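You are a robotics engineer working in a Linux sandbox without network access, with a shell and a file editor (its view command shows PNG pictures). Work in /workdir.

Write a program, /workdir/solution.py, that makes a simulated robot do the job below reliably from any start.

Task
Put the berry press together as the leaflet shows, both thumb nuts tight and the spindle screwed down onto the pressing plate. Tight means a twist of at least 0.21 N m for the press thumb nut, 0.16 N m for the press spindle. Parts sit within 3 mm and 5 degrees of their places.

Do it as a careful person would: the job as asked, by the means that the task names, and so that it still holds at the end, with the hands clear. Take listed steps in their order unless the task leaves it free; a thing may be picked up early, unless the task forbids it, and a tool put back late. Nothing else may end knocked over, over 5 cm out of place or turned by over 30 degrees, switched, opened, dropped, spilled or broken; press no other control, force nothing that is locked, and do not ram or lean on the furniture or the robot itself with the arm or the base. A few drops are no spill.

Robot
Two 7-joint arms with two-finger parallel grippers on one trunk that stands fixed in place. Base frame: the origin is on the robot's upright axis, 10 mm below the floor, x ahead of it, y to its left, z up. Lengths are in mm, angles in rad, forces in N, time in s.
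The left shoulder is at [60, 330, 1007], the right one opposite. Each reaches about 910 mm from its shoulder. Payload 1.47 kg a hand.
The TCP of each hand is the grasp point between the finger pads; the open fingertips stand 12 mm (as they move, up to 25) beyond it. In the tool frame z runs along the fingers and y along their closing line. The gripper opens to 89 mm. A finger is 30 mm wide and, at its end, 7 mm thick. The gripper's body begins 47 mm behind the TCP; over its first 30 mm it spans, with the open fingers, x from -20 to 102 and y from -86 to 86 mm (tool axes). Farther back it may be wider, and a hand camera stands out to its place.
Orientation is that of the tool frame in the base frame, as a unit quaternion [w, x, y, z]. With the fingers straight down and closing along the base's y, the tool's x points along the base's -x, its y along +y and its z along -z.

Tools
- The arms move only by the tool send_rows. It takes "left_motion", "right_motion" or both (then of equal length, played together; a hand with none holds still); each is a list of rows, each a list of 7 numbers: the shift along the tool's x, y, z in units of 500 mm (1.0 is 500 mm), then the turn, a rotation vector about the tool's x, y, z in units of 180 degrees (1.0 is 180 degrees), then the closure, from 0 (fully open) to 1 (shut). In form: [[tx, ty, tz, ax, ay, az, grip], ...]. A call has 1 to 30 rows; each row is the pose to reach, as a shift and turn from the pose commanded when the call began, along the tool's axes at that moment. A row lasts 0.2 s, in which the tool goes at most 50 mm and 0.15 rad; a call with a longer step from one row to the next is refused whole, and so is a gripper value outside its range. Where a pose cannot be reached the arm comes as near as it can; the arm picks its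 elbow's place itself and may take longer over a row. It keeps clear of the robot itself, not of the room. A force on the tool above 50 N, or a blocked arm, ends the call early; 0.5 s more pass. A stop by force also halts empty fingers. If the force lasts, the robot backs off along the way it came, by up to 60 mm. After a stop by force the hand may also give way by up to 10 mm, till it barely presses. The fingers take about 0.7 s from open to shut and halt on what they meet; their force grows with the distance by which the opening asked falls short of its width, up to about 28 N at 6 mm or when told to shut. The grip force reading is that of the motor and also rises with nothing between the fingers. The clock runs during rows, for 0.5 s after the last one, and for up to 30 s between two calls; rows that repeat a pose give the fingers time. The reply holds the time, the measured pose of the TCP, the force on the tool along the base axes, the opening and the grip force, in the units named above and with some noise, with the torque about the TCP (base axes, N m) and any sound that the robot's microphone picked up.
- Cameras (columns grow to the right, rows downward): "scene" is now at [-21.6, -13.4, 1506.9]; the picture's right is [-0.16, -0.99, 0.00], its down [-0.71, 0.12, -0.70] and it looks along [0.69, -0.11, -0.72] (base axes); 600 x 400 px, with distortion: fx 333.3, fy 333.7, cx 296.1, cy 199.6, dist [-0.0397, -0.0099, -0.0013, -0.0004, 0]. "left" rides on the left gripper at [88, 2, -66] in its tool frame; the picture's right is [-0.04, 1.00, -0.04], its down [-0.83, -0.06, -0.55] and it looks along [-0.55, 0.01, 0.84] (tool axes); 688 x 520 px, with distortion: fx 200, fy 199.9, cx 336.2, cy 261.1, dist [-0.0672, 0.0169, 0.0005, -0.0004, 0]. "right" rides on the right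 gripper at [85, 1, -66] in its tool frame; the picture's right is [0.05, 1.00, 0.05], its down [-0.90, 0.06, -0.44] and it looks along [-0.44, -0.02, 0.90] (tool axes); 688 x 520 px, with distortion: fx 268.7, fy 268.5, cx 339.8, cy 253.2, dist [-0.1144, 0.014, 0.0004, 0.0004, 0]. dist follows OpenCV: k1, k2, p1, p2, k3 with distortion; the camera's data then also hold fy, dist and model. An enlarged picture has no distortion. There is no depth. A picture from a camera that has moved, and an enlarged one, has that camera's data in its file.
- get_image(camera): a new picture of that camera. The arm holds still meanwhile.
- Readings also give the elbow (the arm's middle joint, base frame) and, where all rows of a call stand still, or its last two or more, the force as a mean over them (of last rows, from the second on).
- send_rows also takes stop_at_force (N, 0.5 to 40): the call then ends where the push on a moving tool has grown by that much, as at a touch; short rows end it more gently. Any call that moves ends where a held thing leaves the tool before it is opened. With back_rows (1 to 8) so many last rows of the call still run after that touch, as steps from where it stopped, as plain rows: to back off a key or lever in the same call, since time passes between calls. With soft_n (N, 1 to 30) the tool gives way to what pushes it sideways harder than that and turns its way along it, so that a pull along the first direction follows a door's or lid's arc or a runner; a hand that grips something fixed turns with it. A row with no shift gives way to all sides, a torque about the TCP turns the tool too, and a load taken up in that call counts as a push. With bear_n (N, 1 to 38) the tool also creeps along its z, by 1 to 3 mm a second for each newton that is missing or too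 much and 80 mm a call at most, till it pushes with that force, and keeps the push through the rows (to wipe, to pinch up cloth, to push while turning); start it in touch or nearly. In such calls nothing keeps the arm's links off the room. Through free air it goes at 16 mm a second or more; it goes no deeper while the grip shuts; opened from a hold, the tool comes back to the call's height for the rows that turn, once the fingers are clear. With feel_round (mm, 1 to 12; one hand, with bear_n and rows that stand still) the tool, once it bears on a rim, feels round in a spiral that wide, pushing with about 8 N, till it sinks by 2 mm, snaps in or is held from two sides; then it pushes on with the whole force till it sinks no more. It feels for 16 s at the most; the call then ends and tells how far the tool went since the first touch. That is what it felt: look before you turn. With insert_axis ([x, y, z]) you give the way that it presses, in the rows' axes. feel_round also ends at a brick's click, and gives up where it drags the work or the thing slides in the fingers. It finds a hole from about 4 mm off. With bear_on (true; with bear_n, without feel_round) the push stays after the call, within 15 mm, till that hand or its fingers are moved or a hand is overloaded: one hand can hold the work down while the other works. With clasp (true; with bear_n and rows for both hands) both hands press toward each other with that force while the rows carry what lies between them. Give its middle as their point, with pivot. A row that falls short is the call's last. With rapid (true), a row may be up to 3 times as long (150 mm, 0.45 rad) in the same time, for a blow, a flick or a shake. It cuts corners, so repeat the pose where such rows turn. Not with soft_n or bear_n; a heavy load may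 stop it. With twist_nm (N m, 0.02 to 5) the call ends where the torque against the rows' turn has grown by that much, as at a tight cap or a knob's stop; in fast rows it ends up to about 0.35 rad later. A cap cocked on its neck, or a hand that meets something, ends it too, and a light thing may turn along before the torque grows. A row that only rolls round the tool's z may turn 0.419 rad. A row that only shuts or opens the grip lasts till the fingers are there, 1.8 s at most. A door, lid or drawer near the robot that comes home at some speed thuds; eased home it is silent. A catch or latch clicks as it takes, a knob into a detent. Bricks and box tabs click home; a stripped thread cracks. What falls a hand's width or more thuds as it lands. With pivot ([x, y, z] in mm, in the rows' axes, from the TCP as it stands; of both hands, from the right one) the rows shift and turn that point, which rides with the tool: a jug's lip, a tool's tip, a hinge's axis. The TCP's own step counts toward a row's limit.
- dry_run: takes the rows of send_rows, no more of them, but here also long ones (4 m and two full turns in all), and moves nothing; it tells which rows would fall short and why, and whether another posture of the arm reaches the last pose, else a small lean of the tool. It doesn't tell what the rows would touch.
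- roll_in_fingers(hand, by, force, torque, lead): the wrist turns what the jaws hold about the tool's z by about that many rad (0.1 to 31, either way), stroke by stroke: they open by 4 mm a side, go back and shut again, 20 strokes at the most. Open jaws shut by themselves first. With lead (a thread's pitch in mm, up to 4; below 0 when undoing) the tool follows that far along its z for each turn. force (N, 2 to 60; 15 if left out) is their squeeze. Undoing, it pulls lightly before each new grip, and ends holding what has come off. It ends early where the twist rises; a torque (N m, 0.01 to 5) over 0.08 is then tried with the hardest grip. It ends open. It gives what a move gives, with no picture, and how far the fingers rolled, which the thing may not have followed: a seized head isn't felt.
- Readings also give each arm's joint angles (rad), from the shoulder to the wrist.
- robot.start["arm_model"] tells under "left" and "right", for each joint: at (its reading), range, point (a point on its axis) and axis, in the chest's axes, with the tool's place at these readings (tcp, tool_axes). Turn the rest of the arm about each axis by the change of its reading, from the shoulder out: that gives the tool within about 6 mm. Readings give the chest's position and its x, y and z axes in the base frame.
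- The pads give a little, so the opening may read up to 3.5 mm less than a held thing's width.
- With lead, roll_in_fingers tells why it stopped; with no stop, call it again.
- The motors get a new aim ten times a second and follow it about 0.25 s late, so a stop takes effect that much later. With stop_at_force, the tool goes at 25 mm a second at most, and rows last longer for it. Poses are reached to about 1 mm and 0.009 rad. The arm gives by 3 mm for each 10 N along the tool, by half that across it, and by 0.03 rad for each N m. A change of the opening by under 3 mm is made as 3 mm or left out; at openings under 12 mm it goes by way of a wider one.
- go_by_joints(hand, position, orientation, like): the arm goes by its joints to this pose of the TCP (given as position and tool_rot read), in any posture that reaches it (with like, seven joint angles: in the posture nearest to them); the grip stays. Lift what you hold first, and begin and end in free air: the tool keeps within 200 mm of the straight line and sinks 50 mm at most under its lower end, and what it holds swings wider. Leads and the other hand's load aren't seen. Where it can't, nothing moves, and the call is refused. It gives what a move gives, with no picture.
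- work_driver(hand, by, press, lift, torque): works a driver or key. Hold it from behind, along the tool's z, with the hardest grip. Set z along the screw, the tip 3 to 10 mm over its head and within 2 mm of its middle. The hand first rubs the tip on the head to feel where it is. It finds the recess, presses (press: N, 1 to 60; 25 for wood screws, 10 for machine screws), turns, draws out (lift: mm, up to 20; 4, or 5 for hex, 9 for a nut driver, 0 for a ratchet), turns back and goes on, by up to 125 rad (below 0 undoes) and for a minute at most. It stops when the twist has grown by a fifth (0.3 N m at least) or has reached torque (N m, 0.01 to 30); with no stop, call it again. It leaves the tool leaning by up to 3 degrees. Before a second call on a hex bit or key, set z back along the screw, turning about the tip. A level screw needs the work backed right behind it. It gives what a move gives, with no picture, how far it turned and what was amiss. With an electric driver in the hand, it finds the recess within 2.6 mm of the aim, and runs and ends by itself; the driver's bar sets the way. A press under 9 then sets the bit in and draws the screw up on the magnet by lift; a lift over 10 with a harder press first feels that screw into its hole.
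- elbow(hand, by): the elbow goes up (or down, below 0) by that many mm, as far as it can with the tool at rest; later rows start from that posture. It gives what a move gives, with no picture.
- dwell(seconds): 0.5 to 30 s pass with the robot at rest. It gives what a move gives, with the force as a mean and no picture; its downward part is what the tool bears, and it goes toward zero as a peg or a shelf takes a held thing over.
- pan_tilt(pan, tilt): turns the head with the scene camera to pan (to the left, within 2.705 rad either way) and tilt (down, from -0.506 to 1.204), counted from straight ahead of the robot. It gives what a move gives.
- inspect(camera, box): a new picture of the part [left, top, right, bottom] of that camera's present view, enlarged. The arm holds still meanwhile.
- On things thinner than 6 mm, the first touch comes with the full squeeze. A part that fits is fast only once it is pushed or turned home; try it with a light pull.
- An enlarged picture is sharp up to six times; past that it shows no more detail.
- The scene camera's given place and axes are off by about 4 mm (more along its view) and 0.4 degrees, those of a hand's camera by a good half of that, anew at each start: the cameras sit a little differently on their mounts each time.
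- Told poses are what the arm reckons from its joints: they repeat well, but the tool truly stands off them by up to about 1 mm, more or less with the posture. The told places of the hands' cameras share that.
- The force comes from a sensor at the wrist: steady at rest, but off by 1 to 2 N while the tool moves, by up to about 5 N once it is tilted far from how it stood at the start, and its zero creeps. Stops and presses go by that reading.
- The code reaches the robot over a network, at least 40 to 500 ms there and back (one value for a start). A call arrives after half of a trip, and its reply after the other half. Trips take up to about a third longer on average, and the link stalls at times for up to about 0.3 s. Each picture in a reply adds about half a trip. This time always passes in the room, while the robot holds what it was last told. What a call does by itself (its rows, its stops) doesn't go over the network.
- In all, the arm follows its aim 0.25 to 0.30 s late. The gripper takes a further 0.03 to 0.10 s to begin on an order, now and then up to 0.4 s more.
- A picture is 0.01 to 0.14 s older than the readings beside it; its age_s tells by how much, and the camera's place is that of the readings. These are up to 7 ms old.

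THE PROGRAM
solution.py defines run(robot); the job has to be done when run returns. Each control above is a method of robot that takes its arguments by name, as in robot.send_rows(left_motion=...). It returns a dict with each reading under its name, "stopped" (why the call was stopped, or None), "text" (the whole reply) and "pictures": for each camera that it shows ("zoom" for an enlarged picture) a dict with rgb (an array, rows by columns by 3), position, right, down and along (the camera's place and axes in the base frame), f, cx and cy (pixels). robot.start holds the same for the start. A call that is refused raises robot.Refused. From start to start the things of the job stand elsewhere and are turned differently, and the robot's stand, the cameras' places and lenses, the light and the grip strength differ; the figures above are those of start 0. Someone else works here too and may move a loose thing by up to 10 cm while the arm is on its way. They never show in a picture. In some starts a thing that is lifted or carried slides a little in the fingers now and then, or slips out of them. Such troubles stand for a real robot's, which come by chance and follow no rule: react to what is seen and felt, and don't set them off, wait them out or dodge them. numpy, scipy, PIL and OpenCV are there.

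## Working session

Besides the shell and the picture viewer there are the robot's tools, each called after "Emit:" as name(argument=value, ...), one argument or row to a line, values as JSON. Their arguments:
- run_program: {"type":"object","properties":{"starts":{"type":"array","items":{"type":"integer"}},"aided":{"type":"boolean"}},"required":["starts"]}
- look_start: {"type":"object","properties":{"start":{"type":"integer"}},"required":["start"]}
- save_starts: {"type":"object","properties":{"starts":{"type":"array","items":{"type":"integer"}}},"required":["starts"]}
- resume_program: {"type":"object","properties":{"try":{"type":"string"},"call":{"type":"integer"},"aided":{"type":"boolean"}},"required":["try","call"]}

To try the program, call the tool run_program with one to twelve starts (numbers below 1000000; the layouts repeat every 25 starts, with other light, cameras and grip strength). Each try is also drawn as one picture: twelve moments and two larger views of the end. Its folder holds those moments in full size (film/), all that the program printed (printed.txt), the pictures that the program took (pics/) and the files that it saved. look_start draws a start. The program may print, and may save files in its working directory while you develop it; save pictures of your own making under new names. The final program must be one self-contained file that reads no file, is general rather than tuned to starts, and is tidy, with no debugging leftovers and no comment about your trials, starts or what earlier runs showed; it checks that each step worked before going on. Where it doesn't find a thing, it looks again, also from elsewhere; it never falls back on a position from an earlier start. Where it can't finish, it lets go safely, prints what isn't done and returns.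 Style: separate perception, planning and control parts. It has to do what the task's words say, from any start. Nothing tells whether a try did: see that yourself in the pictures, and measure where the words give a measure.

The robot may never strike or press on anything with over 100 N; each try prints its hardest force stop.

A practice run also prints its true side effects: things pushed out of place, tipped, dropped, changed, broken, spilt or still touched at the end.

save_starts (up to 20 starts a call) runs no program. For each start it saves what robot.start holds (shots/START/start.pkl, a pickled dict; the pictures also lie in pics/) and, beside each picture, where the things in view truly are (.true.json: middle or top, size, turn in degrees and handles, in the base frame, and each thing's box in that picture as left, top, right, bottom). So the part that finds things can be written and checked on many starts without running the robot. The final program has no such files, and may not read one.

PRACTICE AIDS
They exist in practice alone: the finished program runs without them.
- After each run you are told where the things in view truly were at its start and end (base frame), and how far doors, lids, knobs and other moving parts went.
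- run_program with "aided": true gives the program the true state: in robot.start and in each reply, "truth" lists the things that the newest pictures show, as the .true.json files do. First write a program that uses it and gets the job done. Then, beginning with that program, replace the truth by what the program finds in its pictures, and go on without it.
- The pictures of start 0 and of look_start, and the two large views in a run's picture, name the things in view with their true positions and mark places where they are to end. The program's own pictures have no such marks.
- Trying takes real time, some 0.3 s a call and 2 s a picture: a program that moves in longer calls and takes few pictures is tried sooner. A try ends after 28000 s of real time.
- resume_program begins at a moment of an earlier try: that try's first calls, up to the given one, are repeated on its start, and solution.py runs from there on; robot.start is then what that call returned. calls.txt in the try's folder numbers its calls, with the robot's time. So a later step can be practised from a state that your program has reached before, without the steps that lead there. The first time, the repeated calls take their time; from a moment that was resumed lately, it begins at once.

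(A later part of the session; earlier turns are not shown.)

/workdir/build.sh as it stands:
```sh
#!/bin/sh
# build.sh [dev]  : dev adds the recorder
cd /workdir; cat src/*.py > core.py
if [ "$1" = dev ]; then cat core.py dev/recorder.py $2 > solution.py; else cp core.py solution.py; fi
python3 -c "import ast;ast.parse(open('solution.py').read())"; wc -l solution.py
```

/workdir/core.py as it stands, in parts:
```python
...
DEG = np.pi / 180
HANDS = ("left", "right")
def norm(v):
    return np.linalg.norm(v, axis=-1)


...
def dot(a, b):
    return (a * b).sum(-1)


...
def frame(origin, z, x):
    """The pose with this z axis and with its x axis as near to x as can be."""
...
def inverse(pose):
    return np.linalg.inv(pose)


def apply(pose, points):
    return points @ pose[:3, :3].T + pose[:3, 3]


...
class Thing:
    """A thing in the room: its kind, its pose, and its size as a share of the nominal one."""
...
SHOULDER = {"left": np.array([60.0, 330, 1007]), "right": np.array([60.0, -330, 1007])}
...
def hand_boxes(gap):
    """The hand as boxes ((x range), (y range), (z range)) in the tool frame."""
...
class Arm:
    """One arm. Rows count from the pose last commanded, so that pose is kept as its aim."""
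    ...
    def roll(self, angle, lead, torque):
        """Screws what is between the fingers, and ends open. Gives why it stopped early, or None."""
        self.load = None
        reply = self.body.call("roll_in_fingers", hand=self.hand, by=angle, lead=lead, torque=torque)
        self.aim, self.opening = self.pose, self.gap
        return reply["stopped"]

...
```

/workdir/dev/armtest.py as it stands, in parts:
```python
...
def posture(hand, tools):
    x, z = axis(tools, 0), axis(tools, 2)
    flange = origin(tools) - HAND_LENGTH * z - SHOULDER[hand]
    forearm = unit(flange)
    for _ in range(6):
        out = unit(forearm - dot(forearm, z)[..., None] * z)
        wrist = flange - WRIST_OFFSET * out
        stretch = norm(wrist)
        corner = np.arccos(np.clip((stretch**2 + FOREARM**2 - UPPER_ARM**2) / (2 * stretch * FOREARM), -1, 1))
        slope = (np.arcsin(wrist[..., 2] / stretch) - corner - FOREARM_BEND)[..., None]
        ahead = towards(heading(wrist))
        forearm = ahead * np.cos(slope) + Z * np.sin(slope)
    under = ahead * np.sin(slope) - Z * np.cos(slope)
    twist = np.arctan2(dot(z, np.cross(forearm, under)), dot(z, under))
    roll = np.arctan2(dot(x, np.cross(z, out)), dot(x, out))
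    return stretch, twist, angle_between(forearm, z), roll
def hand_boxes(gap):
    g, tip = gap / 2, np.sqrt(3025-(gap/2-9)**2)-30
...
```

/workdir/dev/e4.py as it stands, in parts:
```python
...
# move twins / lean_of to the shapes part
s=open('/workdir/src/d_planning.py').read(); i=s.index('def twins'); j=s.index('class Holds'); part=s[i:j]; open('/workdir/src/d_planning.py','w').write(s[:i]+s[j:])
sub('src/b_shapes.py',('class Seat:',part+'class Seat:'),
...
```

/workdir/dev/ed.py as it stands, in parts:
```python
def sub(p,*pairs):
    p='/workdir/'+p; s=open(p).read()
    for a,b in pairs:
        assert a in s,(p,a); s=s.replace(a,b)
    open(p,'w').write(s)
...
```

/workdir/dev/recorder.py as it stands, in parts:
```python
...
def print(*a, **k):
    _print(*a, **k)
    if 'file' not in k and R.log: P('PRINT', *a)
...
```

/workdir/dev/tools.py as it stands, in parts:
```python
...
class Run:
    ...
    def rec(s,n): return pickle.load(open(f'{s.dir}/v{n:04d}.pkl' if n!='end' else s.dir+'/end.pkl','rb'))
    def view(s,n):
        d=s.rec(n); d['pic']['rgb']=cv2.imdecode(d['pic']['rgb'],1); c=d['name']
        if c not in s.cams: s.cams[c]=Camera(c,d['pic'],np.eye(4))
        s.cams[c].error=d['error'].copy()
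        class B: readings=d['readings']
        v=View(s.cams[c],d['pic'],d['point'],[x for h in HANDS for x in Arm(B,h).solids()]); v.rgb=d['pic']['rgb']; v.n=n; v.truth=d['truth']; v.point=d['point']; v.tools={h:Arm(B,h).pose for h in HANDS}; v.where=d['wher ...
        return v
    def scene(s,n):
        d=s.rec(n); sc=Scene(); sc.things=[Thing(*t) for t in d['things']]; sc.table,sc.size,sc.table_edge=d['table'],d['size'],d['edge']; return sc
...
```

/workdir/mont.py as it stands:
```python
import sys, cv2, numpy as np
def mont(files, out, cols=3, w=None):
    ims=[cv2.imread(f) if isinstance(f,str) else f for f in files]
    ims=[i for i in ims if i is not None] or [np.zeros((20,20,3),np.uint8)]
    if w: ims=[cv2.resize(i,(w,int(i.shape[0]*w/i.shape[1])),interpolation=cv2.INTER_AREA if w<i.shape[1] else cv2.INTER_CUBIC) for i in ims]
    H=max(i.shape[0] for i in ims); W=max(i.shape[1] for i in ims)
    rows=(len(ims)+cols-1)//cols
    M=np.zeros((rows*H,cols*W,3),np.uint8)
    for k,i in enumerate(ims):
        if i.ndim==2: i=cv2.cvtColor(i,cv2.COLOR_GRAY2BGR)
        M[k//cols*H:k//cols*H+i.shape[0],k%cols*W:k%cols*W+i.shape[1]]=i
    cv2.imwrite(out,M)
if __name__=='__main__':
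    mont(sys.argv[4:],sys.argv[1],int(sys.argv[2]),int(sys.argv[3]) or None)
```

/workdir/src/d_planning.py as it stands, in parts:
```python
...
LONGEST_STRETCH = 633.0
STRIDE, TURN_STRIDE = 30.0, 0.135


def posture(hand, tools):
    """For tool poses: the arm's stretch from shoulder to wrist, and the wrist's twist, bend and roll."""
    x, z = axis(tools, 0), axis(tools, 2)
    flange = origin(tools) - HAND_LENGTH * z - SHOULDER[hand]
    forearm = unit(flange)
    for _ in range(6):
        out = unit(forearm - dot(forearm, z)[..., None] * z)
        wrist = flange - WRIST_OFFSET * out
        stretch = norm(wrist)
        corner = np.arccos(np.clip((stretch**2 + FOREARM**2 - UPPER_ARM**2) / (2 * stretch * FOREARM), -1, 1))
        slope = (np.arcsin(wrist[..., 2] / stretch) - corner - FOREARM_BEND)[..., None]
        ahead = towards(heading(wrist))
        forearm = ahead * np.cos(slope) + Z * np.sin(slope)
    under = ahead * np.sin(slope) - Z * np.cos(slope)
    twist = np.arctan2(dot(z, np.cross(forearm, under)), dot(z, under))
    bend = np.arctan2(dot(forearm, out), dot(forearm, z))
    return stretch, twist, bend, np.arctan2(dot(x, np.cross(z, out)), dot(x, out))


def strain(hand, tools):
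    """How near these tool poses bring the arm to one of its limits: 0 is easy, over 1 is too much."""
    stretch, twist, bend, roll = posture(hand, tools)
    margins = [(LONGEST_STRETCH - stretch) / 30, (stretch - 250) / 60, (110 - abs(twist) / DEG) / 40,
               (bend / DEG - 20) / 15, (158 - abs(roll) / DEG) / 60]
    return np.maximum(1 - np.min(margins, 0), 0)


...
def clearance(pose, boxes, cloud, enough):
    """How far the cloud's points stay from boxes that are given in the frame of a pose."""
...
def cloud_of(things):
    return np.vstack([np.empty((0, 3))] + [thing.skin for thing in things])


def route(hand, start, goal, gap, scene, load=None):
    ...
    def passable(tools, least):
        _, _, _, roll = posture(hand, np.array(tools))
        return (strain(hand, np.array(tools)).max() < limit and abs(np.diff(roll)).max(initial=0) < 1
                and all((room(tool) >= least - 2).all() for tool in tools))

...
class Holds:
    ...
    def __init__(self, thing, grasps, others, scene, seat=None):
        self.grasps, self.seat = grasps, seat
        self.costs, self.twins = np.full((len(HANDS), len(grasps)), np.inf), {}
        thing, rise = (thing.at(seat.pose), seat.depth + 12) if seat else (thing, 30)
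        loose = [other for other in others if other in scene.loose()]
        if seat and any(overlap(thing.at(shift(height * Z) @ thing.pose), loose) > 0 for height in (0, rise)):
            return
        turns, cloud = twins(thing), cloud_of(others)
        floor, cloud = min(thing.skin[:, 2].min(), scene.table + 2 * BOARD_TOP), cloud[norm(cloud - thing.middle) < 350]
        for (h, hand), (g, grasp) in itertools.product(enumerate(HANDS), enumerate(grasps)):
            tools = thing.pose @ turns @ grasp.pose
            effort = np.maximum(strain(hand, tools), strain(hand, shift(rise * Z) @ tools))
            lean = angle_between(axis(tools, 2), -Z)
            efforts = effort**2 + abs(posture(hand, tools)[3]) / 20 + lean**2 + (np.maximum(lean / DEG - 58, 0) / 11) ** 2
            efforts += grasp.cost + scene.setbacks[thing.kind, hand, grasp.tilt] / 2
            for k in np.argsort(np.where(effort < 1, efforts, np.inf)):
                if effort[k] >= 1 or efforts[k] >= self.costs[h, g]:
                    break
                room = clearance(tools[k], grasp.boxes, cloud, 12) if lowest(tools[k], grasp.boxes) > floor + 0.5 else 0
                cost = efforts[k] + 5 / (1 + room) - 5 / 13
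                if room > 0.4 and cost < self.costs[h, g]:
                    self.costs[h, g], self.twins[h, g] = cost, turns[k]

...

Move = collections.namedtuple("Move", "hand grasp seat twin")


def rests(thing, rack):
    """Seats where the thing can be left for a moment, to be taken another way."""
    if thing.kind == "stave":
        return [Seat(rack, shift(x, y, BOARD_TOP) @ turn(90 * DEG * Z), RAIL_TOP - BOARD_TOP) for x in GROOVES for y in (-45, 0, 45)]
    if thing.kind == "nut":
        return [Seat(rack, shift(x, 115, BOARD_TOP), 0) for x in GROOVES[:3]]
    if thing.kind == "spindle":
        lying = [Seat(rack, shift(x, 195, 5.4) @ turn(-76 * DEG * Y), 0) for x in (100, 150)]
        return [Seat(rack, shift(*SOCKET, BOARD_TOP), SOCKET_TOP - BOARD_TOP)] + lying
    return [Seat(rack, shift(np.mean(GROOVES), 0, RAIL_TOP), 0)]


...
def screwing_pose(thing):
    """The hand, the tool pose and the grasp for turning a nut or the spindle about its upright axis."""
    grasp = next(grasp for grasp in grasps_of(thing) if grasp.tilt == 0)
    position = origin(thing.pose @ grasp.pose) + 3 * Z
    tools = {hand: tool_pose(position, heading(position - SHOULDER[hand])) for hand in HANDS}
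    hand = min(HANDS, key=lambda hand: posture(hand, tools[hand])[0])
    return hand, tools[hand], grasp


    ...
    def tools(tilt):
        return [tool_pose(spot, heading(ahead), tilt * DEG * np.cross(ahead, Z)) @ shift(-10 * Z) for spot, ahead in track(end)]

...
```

```bash
cd /workdir && for r in runs/02[0-7]_*; do n=$(grep -c "slipped" $r/printed.txt); c=$(grep -c "plan_move" $r/log.txt 2>/dev/null); echo -n "$(basename $r | sed 's/_start/:/') $n/$c  "; done; echo; cat dev/x_drop.py; cat dev/p6.py; cat dev/p5.py
```

```text
020:1 0/6  020:10 0/14  020:3 0/15  020:5 0/15  021:3 0/  022:0 0/15  022:1 0/19  022:2 0/15  022:4 0/17  022:6 0/14  022:7 0/15  022:8 0/16  022:9 0/14  023:1 1/2  023:4 0/3  023:6 1/13  023:8 1/17  024:12 0/21  024:25 0/23  024:26 0/20  024:28 0/28  024:30 0/26  024:31 0/20  024:35 1/35  024:36 0/34  025:27 3/27  025:29 0/17  025:32 0/48  025:33 0/20  025:34 2/48  025:37 0/21  025:51 0/45  025:55 0/19  026:50 0/15  026:52 0/15  026:53 0/14  026:60 0/14  026:61 1/15  026:62 0/14  026:76 0/16  026:80 0/15  027:77 2/20  027:79 3/20  027:82 0/19  027:83 0/22  027:84 2/33  027:87 2/18  
import random
class D: plan = None; picks = collections.Counter(); failed = set(); on = False
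def _mkplan(body):
    g = random.Random(int(abs(body.robot.start['right_position'][0] * 10 + body.robot.start['left_position'][1] * 70)) + SEED)
    D.g = g; D.plan = DROPS(g)
_travel0 = Arm.travel
def _travel(self, goal, scene):
    if self.load and D.on:
        D.on = False; kind = self.load.kind; D.picks[kind] += 1
        if (kind, D.picks[kind]) in D.plan:
            poses = route(self.hand, self.aim, goal, self.gap, scene, self.load)
            if poses:
                k = D.g.randint(1, 3) if D.g.random() < .7 else D.g.randint(1, len(poses) - 1)
                self.send(poses[:k]); at = self.load.middle; self.release(self.gap + 5); self.send(poses[k:k + 1] * 3); self.jaws(0)
                P('DROP', kind, k, len(poses), at)
                raise Dropped(f"test drop {kind} {k}/{len(poses)}")
    _travel0(self, goal, scene)
Arm.travel = _travel
_act0 = Job.act
def _act(self, kind):
    if D.plan is None: _mkplan(self.body)
    D.on = True
    try: _act0(self, kind)
    except Mishap as m:
        print('SKIP', m); D.failed.add(kind); self.give_up()
        if kind == 'beam': D.failed.add('spindle')
Job.act = _act
_todo0 = Job.to_do
Job.to_do = lambda self, kind: None if kind in D.failed else _todo0(self, kind)
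Job.screw_down = lambda self, thing: self.tight.append(thing)
SEED = 1
DROPS = lambda g: {('stave', g.randint(1, 3)), ('stave', g.randint(6, 9)), ('nut', g.randint(1, 2)), (g.choice(('hoop', 'plate', 'beam', 'spindle')), 1)}
from p5 import *
import random
g=random.Random(int(sys.argv[1])); C=pickle.load(open('cases24.pkl','rb')); T0=time.time()
while time.time()-T0<float(sys.argv[2]):
    c=g.choice(C); sc=load(c); t=sc.things[-1]; rack=sc.one('rack')
    if t.kind=='plate' or sys.argv[3:] and t.kind not in sys.argv[3:]: continue
    lie=g.choice({'stave':[90*X,90*Y],'nut':[90*Y,180*Y,25*Y],'spindle':[76*Y]}[t.kind])
    for k in range(200):
        p=np.array([g.uniform(-40,230),g.uniform(-160,260),0.]); on=-25<p[0]<225 and -96<p[1]<153; rails=-9<p[0]<144 and abs(p[1])<70
        if rails and t.kind!='stave': continue
        p[2]=RAIL_TOP if rails else BOARD_TOP*on
        t.pose=turn(g.uniform(0,6.3)*Z)@turn(lie*DEG); t.pose=shift(rack.world(p)-np.r_[t.middle[:2],t.skin[:,2].min()])@t.pose
        if overlap(t,sc.without(t))<.5 and sc.depth_on_table(t.middle)>0: break
    print(c['name'][9:],t.kind,lie.astype(int),p.astype(int),chain(sc,t)[1],flush=True)
from tools import *
import inspect
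exec(inspect.getsource(plan_move).replace("            return source.move_to","            COST[0]=min(costs.values()); return source.move_to")); COST=[0]
def load(c):
    sc=Scene(); sc.things=[Thing(*t[:3]) for t in c['things']]; sc.table,sc.size,sc.table_edge=c['table'],c['size'],c['edge']
    for t,x in zip(sc.things,c['things']):
        if x[3]: sc.note_fitted(t)
    return sc
def chain(sc,thing):
    out=[]; ok=False
    for it in range(7):
        t0=time.time(); seat=pair_up([thing],sc.free_seats(thing.kind),sc)[0][1]; m=plan_move(thing,seat,sc)
        if not m:
            out.append('FAIL'+(' (no source)' if not np.isfinite(Holds(thing,grasps_of(thing,True),sc.without(thing),sc).costs.min()) else '')); break
        h=m.hand; T=thing.pose@m.grasp.pose; bad=''
        if route(h,waiting_pose(h,sc),stand_off(h,T,m.grasp,sc,thing),m.grasp.opening,sc) is None: bad+=' R1!'
        thing.pose=shift(30*Z)@thing.pose; G=m.seat.pose@m.twin@m.grasp.pose
        if route(h,shift(30*Z)@T,eased(h,shift((m.seat.depth+28)*Z)@G),m.grasp.width,sc,thing) is None: bad+=' R2!'
        thing.pose=m.seat.pose@m.twin
        if route(h,stand_off(h,G,m.grasp,sc,thing),waiting_pose(h,sc),m.grasp.opening,sc) is None: bad+=' R3!'
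        a=[np.degrees(angle_between(axis(x,2),-Z)) for x in (T,G)]
        out.append(f"{h[0]}{m.grasp.tilt}w{m.grasp.width:.0f}({a[0]:.0f}/{a[1]:.0f})>{np.degrees(lean_of(thing)):.0f} c{COST[0]:.0f}{bad} [{time.time()-t0:.0f}s]")
        if m.seat is seat: ok=True; break
    return ok,'  '.join(out)
if __name__=='__main__':
    for c in pickle.load(open(sys.argv[1],'rb')):
        if sys.argv[2:] and not any(a in c['name'] for a in sys.argv[2:]): continue
        sc=load(c); t=sc.things[-1]; print(c['name'][9:],t.kind,chain(sc,t)[1],flush=True)
```

```bash
cd /workdir && sed -n '/^def resting_play/,$p' src/c_perception.py
```

```text
def resting_play(thing, spread):
    """The play of a thing at rest: one that stands squarely on something stays on it."""
    if thing.kind in ("pan", "rack", "stave") and abs(axis(thing.pose, 2)[2]) > np.cos(2 * DEG):
        return Play((spread, spread, 0.1), (0.05, 0.05, spread))
    return Play(spread, spread)


def fit(views, plays, others, reaches=(4, 2.5, 1.5, 1.2), calibrate=False):
    """Moves the things (the keys of plays) onto their edges in the views, and notes how well each matches.

    Each view may be off a little as a whole; with calibrate, the cameras' errors are found too.
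    """
    things = list(plays)
    cameras = list(dict.fromkeys(view.camera for view in views)) if calibrate else []
    spreads = {**{thing: plays[thing].spread for thing in things}, **{camera: camera.doubt for camera in cameras},
               **{view: np.full(3, view.sway) for view in views}}
    ends = np.cumsum([len(spread) for spread in spreads.values()])
    block = {key: slice(end - len(spread), end) for (key, spread), end in zip(spreads.items(), ends)}
    spread, state = np.concatenate(list(spreads.values())), np.zeros(ends[-1])
    for camera in cameras:
        state[block[camera]] = camera.error
    samples = {}
    for stage, reach in enumerate(reaches):
        rows, found = [], []
        for view, (number, thing) in itertools.product(views, enumerate(things)):
            eye, camera_axes = origin(view.pose), view.pose[:3, :3]
            if stage in (0, len(reaches) - 2):
                samples[view, thing] = view.visible_edges(thing, [other for other in things + others if other is not thing])
            points, directions = samples[view, thing]
            if not len(points):
                continue
            points, directions, wide = thing.world(points), directions @ thing.pose[:3, :3].T, max(reach, 2.2 * view.pixel)
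            across, offsets, clear = view.nearest_edges(points + state[block[view]], directions, wide)
            arms, axes, row = points - thing.middle, plays[thing].axes, np.zeros((len(points), len(state)))
            row[:, block[thing]] = np.column_stack([across @ axes, np.cross(arms, across) @ axes, dot(arms, across)])
            row[:, block[view]] = across
            if calibrate:
                row[:, block[view.camera]] = -np.hstack([across @ camera_axes, np.cross(points - eye, across) @ camera_axes])
            rows.append(row)
            found.append(np.column_stack([offsets, clear, np.full((len(row), 2), (wide / 2, number))]))
        if not rows:
            break
        rows, (offsets, clear, scatter, owner) = np.vstack(rows) * spread, np.vstack(found).T
        misses = offsets
        for slack in (3, 2, 1.5, 1, 1, 1):
            weighted = rows.T * clear / (1 + (misses / scatter / slack) ** 2) ** 2 / (2 * scatter) ** 2
            step = np.linalg.solve(weighted @ rows + np.eye(len(state)), weighted @ offsets - state / spread)
            misses = offsets - rows @ step
        step *= spread
        state += step
        for camera in cameras:
            camera.error = state[block[camera]].copy()
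        for number, thing in enumerate(things):
            move, axes, middle = step[block[thing]], plays[thing].axes, thing.middle
            thing.pose, thing.size = turn(axes @ move[3:6]) @ thing.pose, thing.size * (1 + move[6])
            thing.pose = shift(middle + axes @ move[:3] - thing.middle) @ thing.pose
            hits = (clear * np.exp(-((misses / scatter / 1.3) ** 2)))[owner == number]
            thing.match, thing.seen = hits.sum() / (len(hits) + 10), len(hits)


def probe(views, poses, samples):
    """For many poses at once: how well the views bear out edge samples, given for each view in the poses' frame."""
    turned, total = np.float32(poses[:, :3, :3].transpose(0, 2, 1)), 0
    for view, (points, directions) in zip(views, samples):
        total = total + view.support(np.float32(points) @ turned + origin(poses)[:, None], np.float32(directions) @ turned).sum(1)
    return total


def line_up(view, thing, others):
    """Corrects roughly which way the view's camera looks, so that a known thing falls on its edges in the picture."""
    points, directions = view.visible_edges(thing, others)
    offsets = level_grid(np.zeros(3), 24, 1.5).reshape(-1, 3)
    poses = np.array([shift(view.pose[:3, :3] @ offset) @ thing.pose for offset in offsets])
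    best = offsets[probe([view], poses, [(thing.size * points, directions)]).argmax()]
    view.camera.error[3:] += np.cross(best, Z) / norm(thing.middle - origin(view.pose))


def refit(views, thing, plays, others, poses=()):
    """Like fit; but where one of these other poses of the thing proves clearly better, that one is taken."""
    starts = [thing]
    if len(poses):
        samples = [view.visible_edges(thing, others + [other for other in plays if other is not thing]) for view in views]
        borne = probe(views, poses, [(thing.size * points, directions) for points, directions in samples])
        starts += first(4, distinct(thing.at(poses[k]) for k in np.argsort(-borne)))
    trials = []
    for start in starts:
        copies = {other: other.at(start.pose if other is thing else other.pose) for other in plays}
        fit(views, {copies[other]: play for other, play in plays.items()}, others, (5, 3.5, 2.5, 1.5, 1, 0.8))
        trials.append((copies[thing].match + 0.03 * (start is thing), copies))
    for other, best in max(trials, key=lambda trial: trial[0])[1].items():
        other.pose, other.match, other.seen = best.pose, best.match, best.seen


def along_seat(thing):
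    """The poses that a thing may have further up or down in its seat."""
    rolls = range(0, 60, 6) if thing.kind == "spindle" else [0]
    return np.array([shift(rise * Z) @ thing.pose @ turn(roll * DEG * Z) for rise in range(-20, 21, 2) for roll in rolls])


def level_grid(centre, span, cell):
    """Points of a level square grid, so many cells either way from the centre."""
    steps = cell * np.arange(-span, span + 1)
    return np.float32(centre + np.stack(np.meshgrid(steps, steps, 0, indexing="ij"), -1)[:, :, 0])


def summits(heights, count, apart=2):
    """The grid cells of the highest local maxima."""
    tops = np.argwhere(heights >= cv2.dilate(heights, np.ones((2 * apart + 1,) * 2)))
    return tops[np.argsort(-heights[tuple(tops.T)])[:count]]


def sweep(views, guesses, radius, cell=2.0):
    """Slides each guess over a level square round its place; yields places, those best borne out by edges first."""
    centre = guesses[0].middle * (1, 1, 0)
    extent = max(norm((guess.middle - centre)[:2]) + 1.2 * guess.size * guess.shape.radius for guess in guesses)
    span, border = round(radius / cell), int(extent / cell) + 2
    grid = level_grid(centre, span + border, cell)
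    compass = np.array([direction * np.cos(rise) + Z * np.sin(rise) for rise, number in ((0, 32), (0.35, 24), (0.9, 10))
                        for direction in towards(np.arange(number) * 2 * np.pi / number)][16:] + [Z])
    eye = np.mean([origin(view.pose) for view in views], 0)
    layers, peaks = {}, []
    for guess in guesses:
        points, directions = [part[:: len(part) // 160 + 1] for part in guess.outline(eye)]
        cells = np.rint((points - centre) / (cell, cell, 1.5 * cell)).astype(int) + (border, border, 0)
        total = np.zeros((2 * span + 1,) * 2, np.int16)
        for (i, j, level), way in zip(cells.tolist(), abs(directions @ compass.T).argmax(1).tolist()):
            if (level, way) not in layers:
                layer = np.mean([view.support(grid + 1.5 * cell * level * Z, compass[way]) for view in views], 0)
                layers[level, way] = (120 * layer).astype(np.int8)
            total += layers[level, way][i : i + 2 * span + 1, j : j + 2 * span + 1]
        peaks += [(total[i, j] / len(points), guess, (i - span, j - span, 0)) for i, j in summits(total, 40)]
    peaks.sort(key=lambda peak: -peak[0])
    return distinct(guess.at(shift(cell * np.array(cells)) @ guess.pose) for _, guess, cells in peaks[:500])


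def distinct(things):
    """Yields those of the things that aren't nearly the same as an earlier one."""
    kept = np.empty((0, 12))
    for thing in things:
        marks = np.r_[thing.middle / 4.5, thing.pose[:3, :3].ravel() / 0.3]
        if (abs(kept - marks).max(1) > 1).all():
            kept = np.vstack([kept, marks])
            yield thing


def first(count, things):
    return list(itertools.islice(things, count))


def is_there(thing, strictness=1.0):
    """Whether a thing that was known has been seen again well enough."""
    return thing.match > 0.75 * strictness * SURE[thing.kind] * thing.seen / (thing.seen + 10)


def by_match(things):
    return sorted(things, key=lambda thing: -thing.match)


def attitudes(kind, fallen):
    """The ways that a thing may lie about, or may have come to lie in a fall: (height of its underside, rotation)."""
    def ways(floors, rotation, span, step):
        return [(floor, turn(angle * DEG * Z) @ rotation) for floor in floors for angle in np.arange(-span / 2, span / 2, step)]

    def tilted(floors, tilts, step):
        return [way for tilt in tilts for way in ways(floors, turn(tilt * DEG * Y), 360, step / max(np.sin(tilt * DEG), 0.001))]

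    upright, low, high = np.eye(4), (0, 6, BOARD_TOP), (22, RAIL_TOP, 45, PAN_FLOOR - 2)
    if kind in ("rack", "leaflet"):
        return ways([0], upright, 90, 1.5)
    if kind == "stave":
        return ways((0, BOARD_TOP) + fallen * (SLOT_FLOOR,), upright, 180, 7.5)
    if kind == "beam":
        lies = [((0, BOARD_TOP, 24), 0), ([BOARD_TOP], 3.5)] + fallen * [(low, slope) for slope in (3, 7, 11, 15)]
        return [way for floors, slope in lies for way in ways(floors, turn(slope * DEG * X), 360 if slope else 180, 2)]
    if kind == "spindle":
        standing = ways([BOARD_TOP], upright, 60, 15) + ways((0, BOARD_TOP), turn(np.pi * Y), 60, 15)
        return standing + tilted([0], (66.5, 76, 86), 5) + tilted([BOARD_TOP], [76], 5) + fallen * tilted(low + high, (55, 70, 85, 100), 6)
    if kind == "nut":
        return tilted(low + (RAIL_TOP,), (0, 180), 1) + tilted((0, BOARD_TOP), [25], 12) + fallen * tilted(low + high, (0, 25, 55, 90, 125, 155, 180), 15)
    return tilted(low, [0], 1) + fallen * tilted(low + high, (0, 6, 12, 19, 27) if kind == "hoop" else (0, 7, 15, 104, 112, 120), 6)


def dark_spots(views, scene, centre, radius):
    """Where all views show something as dark and as large as the spindle's knob, lying or standing."""
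    spots = []
    for height in (28, 58, 92):
        grid = level_grid((*centre[:2], scene.table + height), round(radius / 4), 4)
        shown = np.array([view.shows(grid.reshape(-1, 3), scene.things).reshape(grid.shape[:2]) for view in views])
        light = np.array([abs(view.colours(grid)) @ (1, 1, 0.4) / np.median(view.image[::4, ::4, 0]) for view in views])
        seen = (shown.sum(0) >= min(2, len(views))) & (scene.depth_on_table(grid) > 0)
        dark = cv2.GaussianBlur(seen * np.maximum(1 - (light * shown).max(0), 0), (0, 0), 2.5)
        spots += [(dark[i, j], grid[i, j]) for i, j in summits(dark, 2, 8)]
    return [spot for darkness, spot in sorted(spots, key=lambda spot: -spot[0])[:4] if darkness > 0.1]


def loose_edges(views, scene):
    """Straight edges in space that all views show, and that belong neither to the table nor to a known thing."""
    edges = [np.empty((0, 2, 3))]
    for (a, rays_a), (b, rays_b) in itertools.permutations([(origin(view.pose), view.straight_edges()) for view in views], 2):
        planes_a, planes_b = [unit(np.cross(rays[:, 0], rays[:, 1])) for rays in (rays_a, rays_b)]
        ends = a + rays_a[:, None] * (planes_b @ (b - a) / (rays_a @ planes_b.T + 1e-9)).transpose(0, 2, 1)[..., None]
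        sight, length, height = unit(ends.mean(2) - b), norm(ends[:, :, 0] - ends[:, :, 1]), ends[..., 2].mean(2) - scene.table
        within = dot(unit(rays_b[:, 0]) - sight, unit(rays_b[:, 1]) - sight) < 0
        edges.append(ends[within & (abs(planes_a @ planes_b.T) < 0.98) & (abs(length - 62) < 42) & (abs(height - 85) < 80)])
    edges = np.vstack(edges)
    points, directions = np.linspace(edges[:, 0], edges[:, 1], 8, axis=1), unit(edges[:, 1] - edges[:, 0])[:, None]
    borne = np.mean([view.support(points, directions).mean(1) for view in views], 0)
    apart = np.min([thing.distance(points[:, 1::3]) for thing in scene.things], 0).mean(1)
    ranks = np.argsort(-(borne * (apart > 2.5)) ** 4 * norm(edges[:, 1] - edges[:, 0]))[:1500]
    better_parallels = np.tril(abs(directions[ranks, 0] @ directions[ranks, 0].T) > 0.99, -1).sum(1)
    return edges[np.union1d(ranks[:70], ranks[better_parallels < 4][:70])]


def fallen_staves(views, scene):
    """Yields staves, lying or leaning anyhow, that have one of the loose edges as a long edge; the likeliest first."""
    section, length, guesses = scene.size * np.array(oblong((-20, 20), (-5, 5))), scene.size * STAVE_LENGTH, []
    wires = np.vstack([loop(section, z, 10) for z in (2, length - 2)] + [line((x, y, 0), (x, y, length), 14) for x, y in section])
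    rolls = np.array([turn(roll * DEG * Z) @ shift(x, y, -length / 2) for roll in range(0, 360, 6) for x, y in section[:2]])
    for a, b in loose_edges(views, scene):
        slack = max(length - norm(b - a), 0) / 2
        poses = np.vstack([frame((a + b) / 2, b - a, X + Y) @ shift(slide * Z) @ rolls for slide in np.arange(-slack, slack + 1, 3)])
        borne = probe(views, poses, [(wires[:, :3], wires[:, 3:])] * len(views))
        guesses += [(borne[k], Thing("stave", poses[k], scene.size)) for k in np.argsort(-borne)[:3]]
    return distinct(guess for _, guess in sorted(guesses, key=lambda guess: -guess[0]))


def search(views, scene, kind, centre, radius, count=1, fallen=False):
    """Up to so many things of this kind that the views show round the centre, the best matches first."""
    def candidates(spot, anchor, reach):
        guesses = []
        for floor, rotation in attitudes(kind, fallen):
            guess = Thing(kind, rotation, 1.0 if kind == "leaflet" else scene.size)
            offset = (*(spot - guess.world(anchor))[:2], scene.table + guess.size * floor - guess.skin[:, 2].min())
            guesses.append(guess.at(shift(offset) @ guess.pose))
        return sweep(views, guesses, reach, max(2.0, 2 * min(view.pixel for view in views)))

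    if kind == "spindle":
        found = (guess for spot in dark_spots(views, scene, centre, radius + 30) for guess in first(4, candidates(spot, 85 * Z, 16)))
        return best_fits(views, scene, (guess.at(guess.pose @ turn(roll * DEG * Z)) for guess in found for roll in (0, 20, 40)), 1)
    guesses = candidates(centre, SHAPES[kind].middle, radius)
    if kind == "stave" and fallen:
        guesses = filter(None, itertools.chain.from_iterable(itertools.zip_longest(fallen_staves(views, scene), guesses)))
    return best_fits(views, scene, guesses, count)


def best_fits(views, scene, guesses, count):
    """Fits the guesses, a dozen at a time, and gives the best that rest on something and are in nothing else's place."""
    kept, others = [], [thing for thing in scene.things if thing.kind != "leaflet"]

    def possible(thing, slack):
        height, depth = thing.skin[:, 2].min() - scene.table, overlap(thing, others + kept)
        afloat = height > (24 if thing.kind == "beam" else BOARD_TOP) + slack and depth < -2 * slack
        return (scene.depth_on_table(thing.middle) > 0 and height > -2 * slack and depth < slack and not afloat
                and all(norm(thing.middle - ghost.middle) > 5 for ghost in scene.ghosts))

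    doubtful, misses = [], 0
    while len(kept) < count and misses < 2:
        batch, known = first(12, (guess for guess in guesses if possible(guess, 4.5))), len(kept)
        for guess in batch:
            fit(views, {guess: resting_play(guess, 4) if len(views) > 1 else Play((6, 6, 0), (0, 0, 4))}, others + kept)
        for guess in by_match(batch):
            if len(kept) < count and possible(guess, 3):
                (kept if guess.match > SURE[guess.kind] else doubtful).append(guess)
        misses += len(kept) == known
    return (by_match(kept) + by_match(doubtful)[:1])[:count]


def overlap(thing, others):
    """How deep the thing and any of the others reach into each other; negative if they are apart."""
    depth, cores = -10.0, thing.world([solid.corners.mean(0) for solid in thing.shape.solids])
    for other in others:
        if norm(thing.middle - other.middle) < thing.shape.radius + other.shape.radius + 10:
            near = other.skin[norm(other.skin - thing.middle) < thing.shape.radius]
            depth = max(depth, -np.r_[other.distance(np.vstack([thing.skin, cores])), thing.distance(near)].min())
    return depth


def glimpse_pan(view, scene, centre):
    """The likeliest pans in one view, taking the table to be about as high as tables are."""
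    guesses = [Thing("pan", shift(*centre[:2], scene.table) @ turn(angle * DEG * Z), size)
               for angle in range(-48, 49, 3) for size in np.arange(0.89, 1.06, 0.025)]
    found = first(8, sweep([view], guesses, 220, 2.5))
    for guess in found:
        fit([view], {guess: Play((5, 5, 0), (0, 0, 4), 0.02)}, [])
    return first(2, distinct(by_match(found)))


def size_up_pan(views, rough):
    """The pan's height, size and place from several views, given roughly where it is."""
    guesses = [Thing("pan", shift(rise * Z) @ rough.pose @ turn(angle * DEG * Z), rough.size * growth)
               for rise in range(-30, 31, 3) for angle in (-2, 0, 2) for growth in (0.975, 1, 1.025)]
    found = first(4, sweep(views, guesses, 50))
    for guess in found:
        fit(views, {guess: Play(4, (0.1, 0.1, 3), 0.02)}, [], (4, 3, 2, 1.5, 1.2))
    return by_match(found)[0]


def find_table_edge(views, scene):
    """The table's front edge as a pose whose x points onto the table: the first long edge before the rack."""
    rack = scene.one("rack")
    start = rack.world((-25, -96.5, 0))
    angles, gaps = heading(axis(rack.pose, 0)) + np.arange(-16, 16, 0.25) * DEG, np.arange(4.0, 130)
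    ahead, along = towards(angles)[:, None, None], towards(angles + np.pi / 2)[:, None, None]
    points = start - gaps[:, None, None] * ahead - np.arange(10.0, 330, 5)[:, None] * along
    borne = np.mean([view.support(points, along).mean(-1) for view in views], 0)
    best = borne.max(0)
    nearest = np.argmax(best > 0.8 * best.max())
    nearest += np.argmax(best[nearest : nearest + 6])
    angle = angles[borne[:, nearest].argmax()]
    return shift(start - gaps[nearest] * towards(angle)) @ turn(angle * Z), best[nearest]
```

```bash
cd /workdir && cp -r src src_026 && cat dev/ed.py && cat dev/tools.py && cat dev/mkcases.py && cat dev/p4.py | head -40
```

```text
def sub(p,*pairs):
    p='/workdir/'+p; s=open(p).read()
    for a,b in pairs:
        assert a in s,(p,a); s=s.replace(a,b)
    open(p,'w').write(s)
def between(p,a,b,new):
    p='/workdir/'+p; s=open(p).read(); i=s.index(a); j=s.index(b,i) if b else len(s)
    open(p,'w').write(s[:i]+new+s[j:])
import sys,pickle,glob,time,json; sys.path.insert(0,'/workdir')
import core
from core import *
from mont import mont
np.set_printoptions(precision=1,suppress=True,linewidth=200)
NAMES = dict(pan='press pan', stave='basket stave', hoop='basket hoop', plate='pressing plate', beam='press beam', nut='press thumb nut', spindle='press spindle', rack='stave board')
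def rgb(v):
    o=np.float32([[0.58, 0.58, 0.58], [1.2, -1.2, 0], [0.55, 0.55, -1.1]])
    return v.rgb if hasattr(v,'rgb') else np.clip((v.image@np.linalg.inv(o).T)**2/255,0,255).astype(np.uint8)
def draw(v,things,others=(),k=1.5):
    im=cv2.resize(rgb(v)[...,::-1],None,fx=k,fy=k,interpolation=cv2.INTER_CUBIC)
    for t in things:
        p,_=t.outline(origin(v.pose)); p=p[v.shows(p,[o for o in list(things)+list(others) if o is not t])]
        for u in v.project(p): cv2.circle(im,tuple(int(round(x)) for x in ((u+.5)*k-.5)*16),20,(0,255,0),-1,cv2.LINE_AA,4)
    return im
def crop(v,things,others=(),k=3,r=None):
    t=things[0]; im=draw(v,things,others,k); u=(v.project(t.middle)+.5)*k; h=int(k*(r or 1.3*t.shape.radius)*v.focal/apply(inverse(v.pose),t.middle)[2])
    return cv2.getRectSubPix(im,(2*h,2*h),tuple(map(float,u)))
def desc(t,truth=()):
    s = f"{t.kind} {t.middle} yaw {np.degrees(heading(axis(t.pose,0))):.1f} tilt {np.degrees(angle_between(axis(t.pose,2),Z)):.1f} s {t.size:.3f} m {t.match:.2f}/{t.seen}"
    c = [x for x in truth if x['name'] == NAMES.get(t.kind)]
    if c:
        x = min(c, key=lambda x: norm(x['centre'] - t.middle)); s += f" | err {t.middle - x['centre']} true yaw {x['yaw']} tilt {x['tilt']}"
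    return s
class Run:
    def __init__(s,name):
        s.dir=glob.glob(f'/workdir/runs/{name}')[0]; s.cams={}
        s.ns=sorted(int(f[-8:-4]) for f in glob.glob(s.dir+'/v????.pkl'))
    def rec(s,n): return pickle.load(open(f'{s.dir}/v{n:04d}.pkl' if n!='end' else s.dir+'/end.pkl','rb'))
    def view(s,n):
        d=s.rec(n); d['pic']['rgb']=cv2.imdecode(d['pic']['rgb'],1); c=d['name']
        if c not in s.cams: s.cams[c]=Camera(c,d['pic'],np.eye(4))
        s.cams[c].error=d['error'].copy()
        class B: readings=d['readings']
        v=View(s.cams[c],d['pic'],d['point'],[x for h in HANDS for x in Arm(B,h).solids()]); v.rgb=d['pic']['rgb']; v.n=n; v.truth=d['truth']; v.point=d['point']; v.tools={h:Arm(B,h).pose for h in HANDS}; v.where=d['where']
        return v
    def scene(s,n):
        d=s.rec(n); sc=Scene(); sc.things=[Thing(*t) for t in d['things']]; sc.table,sc.size,sc.table_edge=d['table'],d['size'],d['edge']; return sc
import os
if os.path.exists('/workdir/v/a.png'): os.remove('/workdir/v/a.png')
def sheet(ims,cols=3,w=600,out='/workdir/v/a.png'):
    ims=[cv2.resize(i,(w,int(w*i.shape[0]/i.shape[1])),interpolation=cv2.INTER_AREA) for i in ims]; h=max(i.shape[0] for i in ims)
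    ims=[cv2.copyMakeBorder(i,0,h-i.shape[0],0,0,0) for i in ims]; ims+=[ims[0]*0]*(-len(ims)%cols)
    cv2.imwrite(out,np.vstack([np.hstack(ims[i:i+cols]) for i in range(0,len(ims),cols)]))
def true_of(v,kind,near=None):
    c=[x for x in v.truth if x['name']==NAMES[kind]]; return min(c,key=lambda x:norm(x['centre']-(v.point if near is None else near)))
from tools import *
import re
out=[]
for d in sorted(glob.glob('../runs/'+sys.argv[1])):
    r=Run(d[8:]); L=open(d+'/log.txt').read().split('\n'); seen=[]
    for i,l in enumerate(L):
        m=re.match(r'\[(\d+) \d+s\] search \S+ (\w+) \[(.*)\]',l)
        if not m or len(m[3].split(','))<4: continue
        m2=re.match(r'\s+(\w+) \[(.*?)\] yaw \S+ tilt (\S+) s \S+ m ([\d.]+)/\d+ \| err \[(.*?)\]',L[i+1])
        if not m2: continue
        p=np.array(m2[2].split(),float); e=np.array(m2[5].split(),float); kind=m[2]
        if norm(e)>5 or float(m2[4])<SURE[kind] or any(norm(p-q)<6 for q in seen): continue
        if float(m2[3])<3 or (kind=='stave' and float(m2[3])>177): continue
        seen.append(p); ns=[int(x) for x in m[3].split(',')]; v=[r.view(n) for n in ns]; sc=r.scene(ns[-1])
        sc.forget(*[t for t in sc.all(kind) if norm(t.middle-p)<8])
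        for x in v: x.discount(sc.things)
        f=[t for t in search(v,sc,kind,v[0].point,160,2,True) if norm(t.middle-p)<6]
        if not f: continue
        for k in PARTS:
            for t in sc.all(k): sc.note_if_seated(t)
        sc.things.append(f[0]); print(d[8:],ns[-1],desc(f[0],v[-1].truth),flush=True)
        out.append(dict(name=f'{d[8:]}:{ns[-1]}',things=[(t.kind,t.pose,t.size,t in sc.fitted) for t in sc.things],table=sc.table,size=sc.size,edge=sc.table_edge))
pickle.dump(out,open(sys.argv[2],'wb'))
# kinematic dry run of the plans on surveyed scenes
from tools import *
import sys
def sim(sc,verbose=True):
    pose={h:waiting_pose(h,sc) for h in HANDS}; out=[]
    for kind in ("stave","hoop","plate","beam","nut","spindle"):
        for it in range(20):
            loose=[t for t in sc.all(kind) if t not in sc.fitted]
            if not loose: break
            t0=time.time()
            for thing,seat in pair_up(loose,sc.free_seats(kind),sc):
                m=plan_move(thing,seat,sc)
                if m: break
            if not m: out.append(f'{kind} FAIL'); thing.pose=seat.pose; sc.note_fitted(thing); continue
            h=m.hand; T=thing.pose@m.grasp.pose
            o=[x for x in HANDS if x!=h][0]; bad=''
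            if route(o,pose[o],waiting_pose(o,sc),40,sc) is None: bad+=' PARK!'
            pose[o]=waiting_pose(o,sc)
            if route(h,pose[h],stand_off(h,T,m.grasp,sc,thing),m.grasp.opening,sc) is None: bad+=' R1!'
            thing.pose=shift(30*Z)@thing.pose; G=m.seat.pose@m.twin@m.grasp.pose
            if route(h,shift(30*Z)@T,eased(h,shift((m.seat.depth+25)*Z)@G),m.grasp.width,sc,thing) is None: bad+=' R2!'
            thing.pose=m.seat.pose@m.twin; pose[h]=stand_off(h,G,m.grasp,sc,thing)
            if m.seat is seat: sc.note_fitted(thing)
            out.append(f"{kind[:2]}:{h[0]}{m.grasp.tilt}{'' if m.seat is seat else '(rest)'}{bad}"+(f'[{time.time()-t0:.0f}s]' if time.time()-t0>4 else ''))
        if kind in THREADS:
            for t in sc.all(kind): h,T,g=screwing_pose(t); out.append(f'screw {h[0]}{posture(h,T)[0]:.0f}')
    print(' '.join(out))
if __name__=='__main__':
  for d in sorted(glob.glob('../runs/019_*'))+['../runs/017_start1']:
    r=Run(d[8:]); sc=r.scene('end')
    ns=[n for n in r.ns if r.rec(n)['where'].endswith('survey>find>look_round')]; ns=ns[6:9]
    sc.forget(*sc.all('nut'),*sc.all('spindle')); v=[r.view(n) for n in ns]
    for k in('spindle','nut'):
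        f=search(v,sc,k,v[0].point,160,sc.lacks(k)); sc.things+=f
        for t in f: print('   ',desc(t,v[1].truth))
    print(d); t=time.time(); sim(sc); print(round(time.time()-t))
```

```bash
cd /workdir/dev && cat > e1.py <<'EOF'
from ed import *
P='src/d_planning.py'
sub(P,
('''def posture(hand, tools):
    """For tool poses: the arm's stretch from shoulder to wrist, and the wrist's twist, bend and roll."""''',
'''def posture(hand, tools):
    """How the arm stands at these tool poses, with its elbow up."""'''),
('''STRIDE, TURN_STRIDE = 30.0, 0.135
''','''STRIDE, TURN_STRIDE = 30.0, 0.135
STAND_OFF = 42.0

# The wrist's place, its distance from the shoulder, the forearm's direction, and the angles of the wrist's three joints.
Posture = collections.namedtuple("Posture", "wrist stretch forearm twist bend roll")
# Which hand holds a thing how, where it takes it, and as which of its twins the thing ends there.
Move = collections.namedtuple("Move", "hand grasp seat twin")
'''),
('''

Move = collections.namedtuple("Move", "hand grasp seat twin")


def rests''','''

def rests'''),
('''    return stretch, twist, bend, np.arctan2(dot(x, np.cross(z, out)), dot(x, out))
''','''    roll = np.arctan2(dot(x, np.cross(z, out)), dot(x, out))
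    return Posture(SHOULDER[hand] + wrist, stretch, forearm, twist, bend, roll)
'''),
('''    stretch, twist, bend, roll = posture(hand, tools)
    margins = [(LONGEST_STRETCH - stretch) / 30, (stretch - 250) / 60, (110 - abs(twist) / DEG) / 40,
               (bend / DEG - 20) / 15, (158 - abs(roll) / DEG) / 60]
''','''    arm = posture(hand, tools)
    margins = [(LONGEST_STRETCH - arm.stretch) / 30, (arm.stretch - 250) / 60, (110 - abs(arm.twist) / DEG) / 40,
               (arm.bend / DEG - 20) / 15, (158 - abs(arm.roll) / DEG) / 60]
'''),
('''        _, _, _, roll = posture(hand, np.array(tools))
''','''        roll = posture(hand, np.array(tools)).roll
'''),
('posture(hand, tools)[3]','posture(hand, tools).roll'),
('posture(hand, tools[hand])[0]','posture(hand, tools[hand]).stretch'),
)
EOF
python3 e1.py && cd .. && ./build.sh && cd dev && cat > t1.py <<'EOF'
from tools import *
r=Run('027_start83'); sc=r.scene(503); d=r.rec(503); v=r.view(503); T=v.tools['right']; a=posture('right',T)
print(a, d['readings']['right_elbow'], a.wrist-342.5*a.forearm, d['readings']['right_joint angles'])
F=frame(a.wrist,-a.forearm,Z)
for t in sc.things:
    p=apply(inverse(F),t.skin); p=p[(p[:,2]>-50)&(p[:,2]<350)]
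    if len(p): k=norm(p[:,:2]).argmin(); print(t.kind,p[k],norm(p[k,:2]), clearance(T,hand_boxes(45),t.skin,100))
# closest approach of the forearm in ordinary runs
for name in sorted(glob.glob('../runs/02[67]_*')):
    r=Run(name[8:]); best=[]
    for n in r.ns[25::3]:
        d=r.rec(n); cloud=cloud_of([Thing(*t) for t in d['things']])
        class B: readings=d['readings']
        for h in HANDS:
            a=posture(h,Arm(B,h).pose); p=apply(inverse(frame(a.wrist,-a.forearm,Z)),cloud); p=p[(p[:,2]>-0)&(p[:,2]<350)]
            if len(p): k=norm(p[:,:2]).argmin(); best.append((round(norm(p[k,:2])),n,h[0],p[k].round().tolist()))
    print(name[8:],sorted(best)[:2])
EOF
python3 t1.py
```

```text
1885 solution.py
Posture(wrist=array([ 614.5,  -48.1, 1020.1]), stretch=np.float64(622.1871833290202), forearm=array([ 0.8,  0.4, -0.4]), twist=np.float64(0.7999499586499028), bend=np.float64(1.0138455816977414), roll=np.float64(-1.6673262049168776)) [318.2, -216.9, 1103.9] [ 341.7 -186.8 1174. ] [0.377, 1.063, 0.185, 0.991, 0.621, 0.96, -1.609]
pan [-78.4 -31.6  -5.9] 84.57593027569465 50.523824854628565
hoop [-306.  -428.5   68.4] 526.522227232951 100.0
plate [-205.1 -351.    41.7] 406.5194351326454 100.0
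beam [-81.7 -31.1 -30.6] 87.41577165454675 37.52437294052464
rack [-268.6   43.2  -47.6] 272.0573196289232 18.727714765022338
stave [-186.3 -127.7   78.3] 225.84345484903102 100.0
stave [-145.4  -60.8   -2.7] 157.63081253234506 100.0
stave [-167.   -52.9   41.2] 175.13415727873405 100.0
stave [-142.9 -153.2  -13.6] 209.50703123664363 100.0
stave [-182.7  -83.6   71.2] 200.91560277604276 100.0
stave [-131.5 -115.3  -30.2] 174.8710752856626 100.0
stave [-139.9  -70.2  -13.5] 156.4983168379167 100.0
stave [-160.8 -173.    21.8] 236.1305870130421 100.0
026_start50 [(268, 225, 'r', [-196.0, -183.0, 18.0]), (295, 248, 'r', [-266.0, -126.0, 3.0])]
026_start52 [(263, 209, 'r', [-249.0, -86.0, 3.0]), (313, 230, 'r', [-270.0, -159.0, 0.0])]
026_start53 [(252, 351, 'r', [-102.0, -230.0, 0.0]), (297, 214, 'r', [-278.0, -104.0, 2.0])]
026_start60 [(300, 260, 'r', [-268.0, -135.0, 1.0]), (312, 283, 'r', [-168.0, 263.0, 11.0])]
026_start61 [(220, 423, 'r', [-150.0, -161.0, 1.0]), (256, 456, 'r', [-133.0, -218.0, 17.0])]
026_start62 [(230, 408, 'r', [-173.0, -152.0, 3.0]), (271, 156, 'r', [-268.0, -42.0, 1.0])]
026_start76 [(304, 281, 'r', [-271.0, -137.0, 0.0]), (306, 207, 'r', [-273.0, -138.0, 2.0])]
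026_start80 [(229, 268, 'r', [-228.0, -22.0, 0.0]), (250, 118, 'r', [-220.0, -118.0, 54.0])]
027_start77 [(307, 229, 'r', [-269.0, -148.0, 2.0]), (312, 309, 'r', [-208.0, -233.0, 13.0])]
027_start79 [(249, 214, 'r', [-112.0, -222.0, 1.0]), (271, 493, 'r', [-178.0, -204.0, 0.0])]
027_start82 [(285, 263, 'r', [-268.0, -97.0, 0.0]), (317, 314, 'r', [-223.0, -226.0, 0.0])]
027_start83 [(102, 502, 'r', [-98.0, -27.0, 2.0]), (266, 119, 'r', [-263.0, -40.0, 14.0])]
027_start84 [(303, 345, 'r', [-265.0, -147.0, 0.0]), (304, 271, 'r', [-263.0, -152.0, 0.0])]
027_start87 [(264, 142, 'r', [-262.0, -34.0, 0.0]), (283, 351, 'r', [-273.0, -75.0, 1.0])]
```

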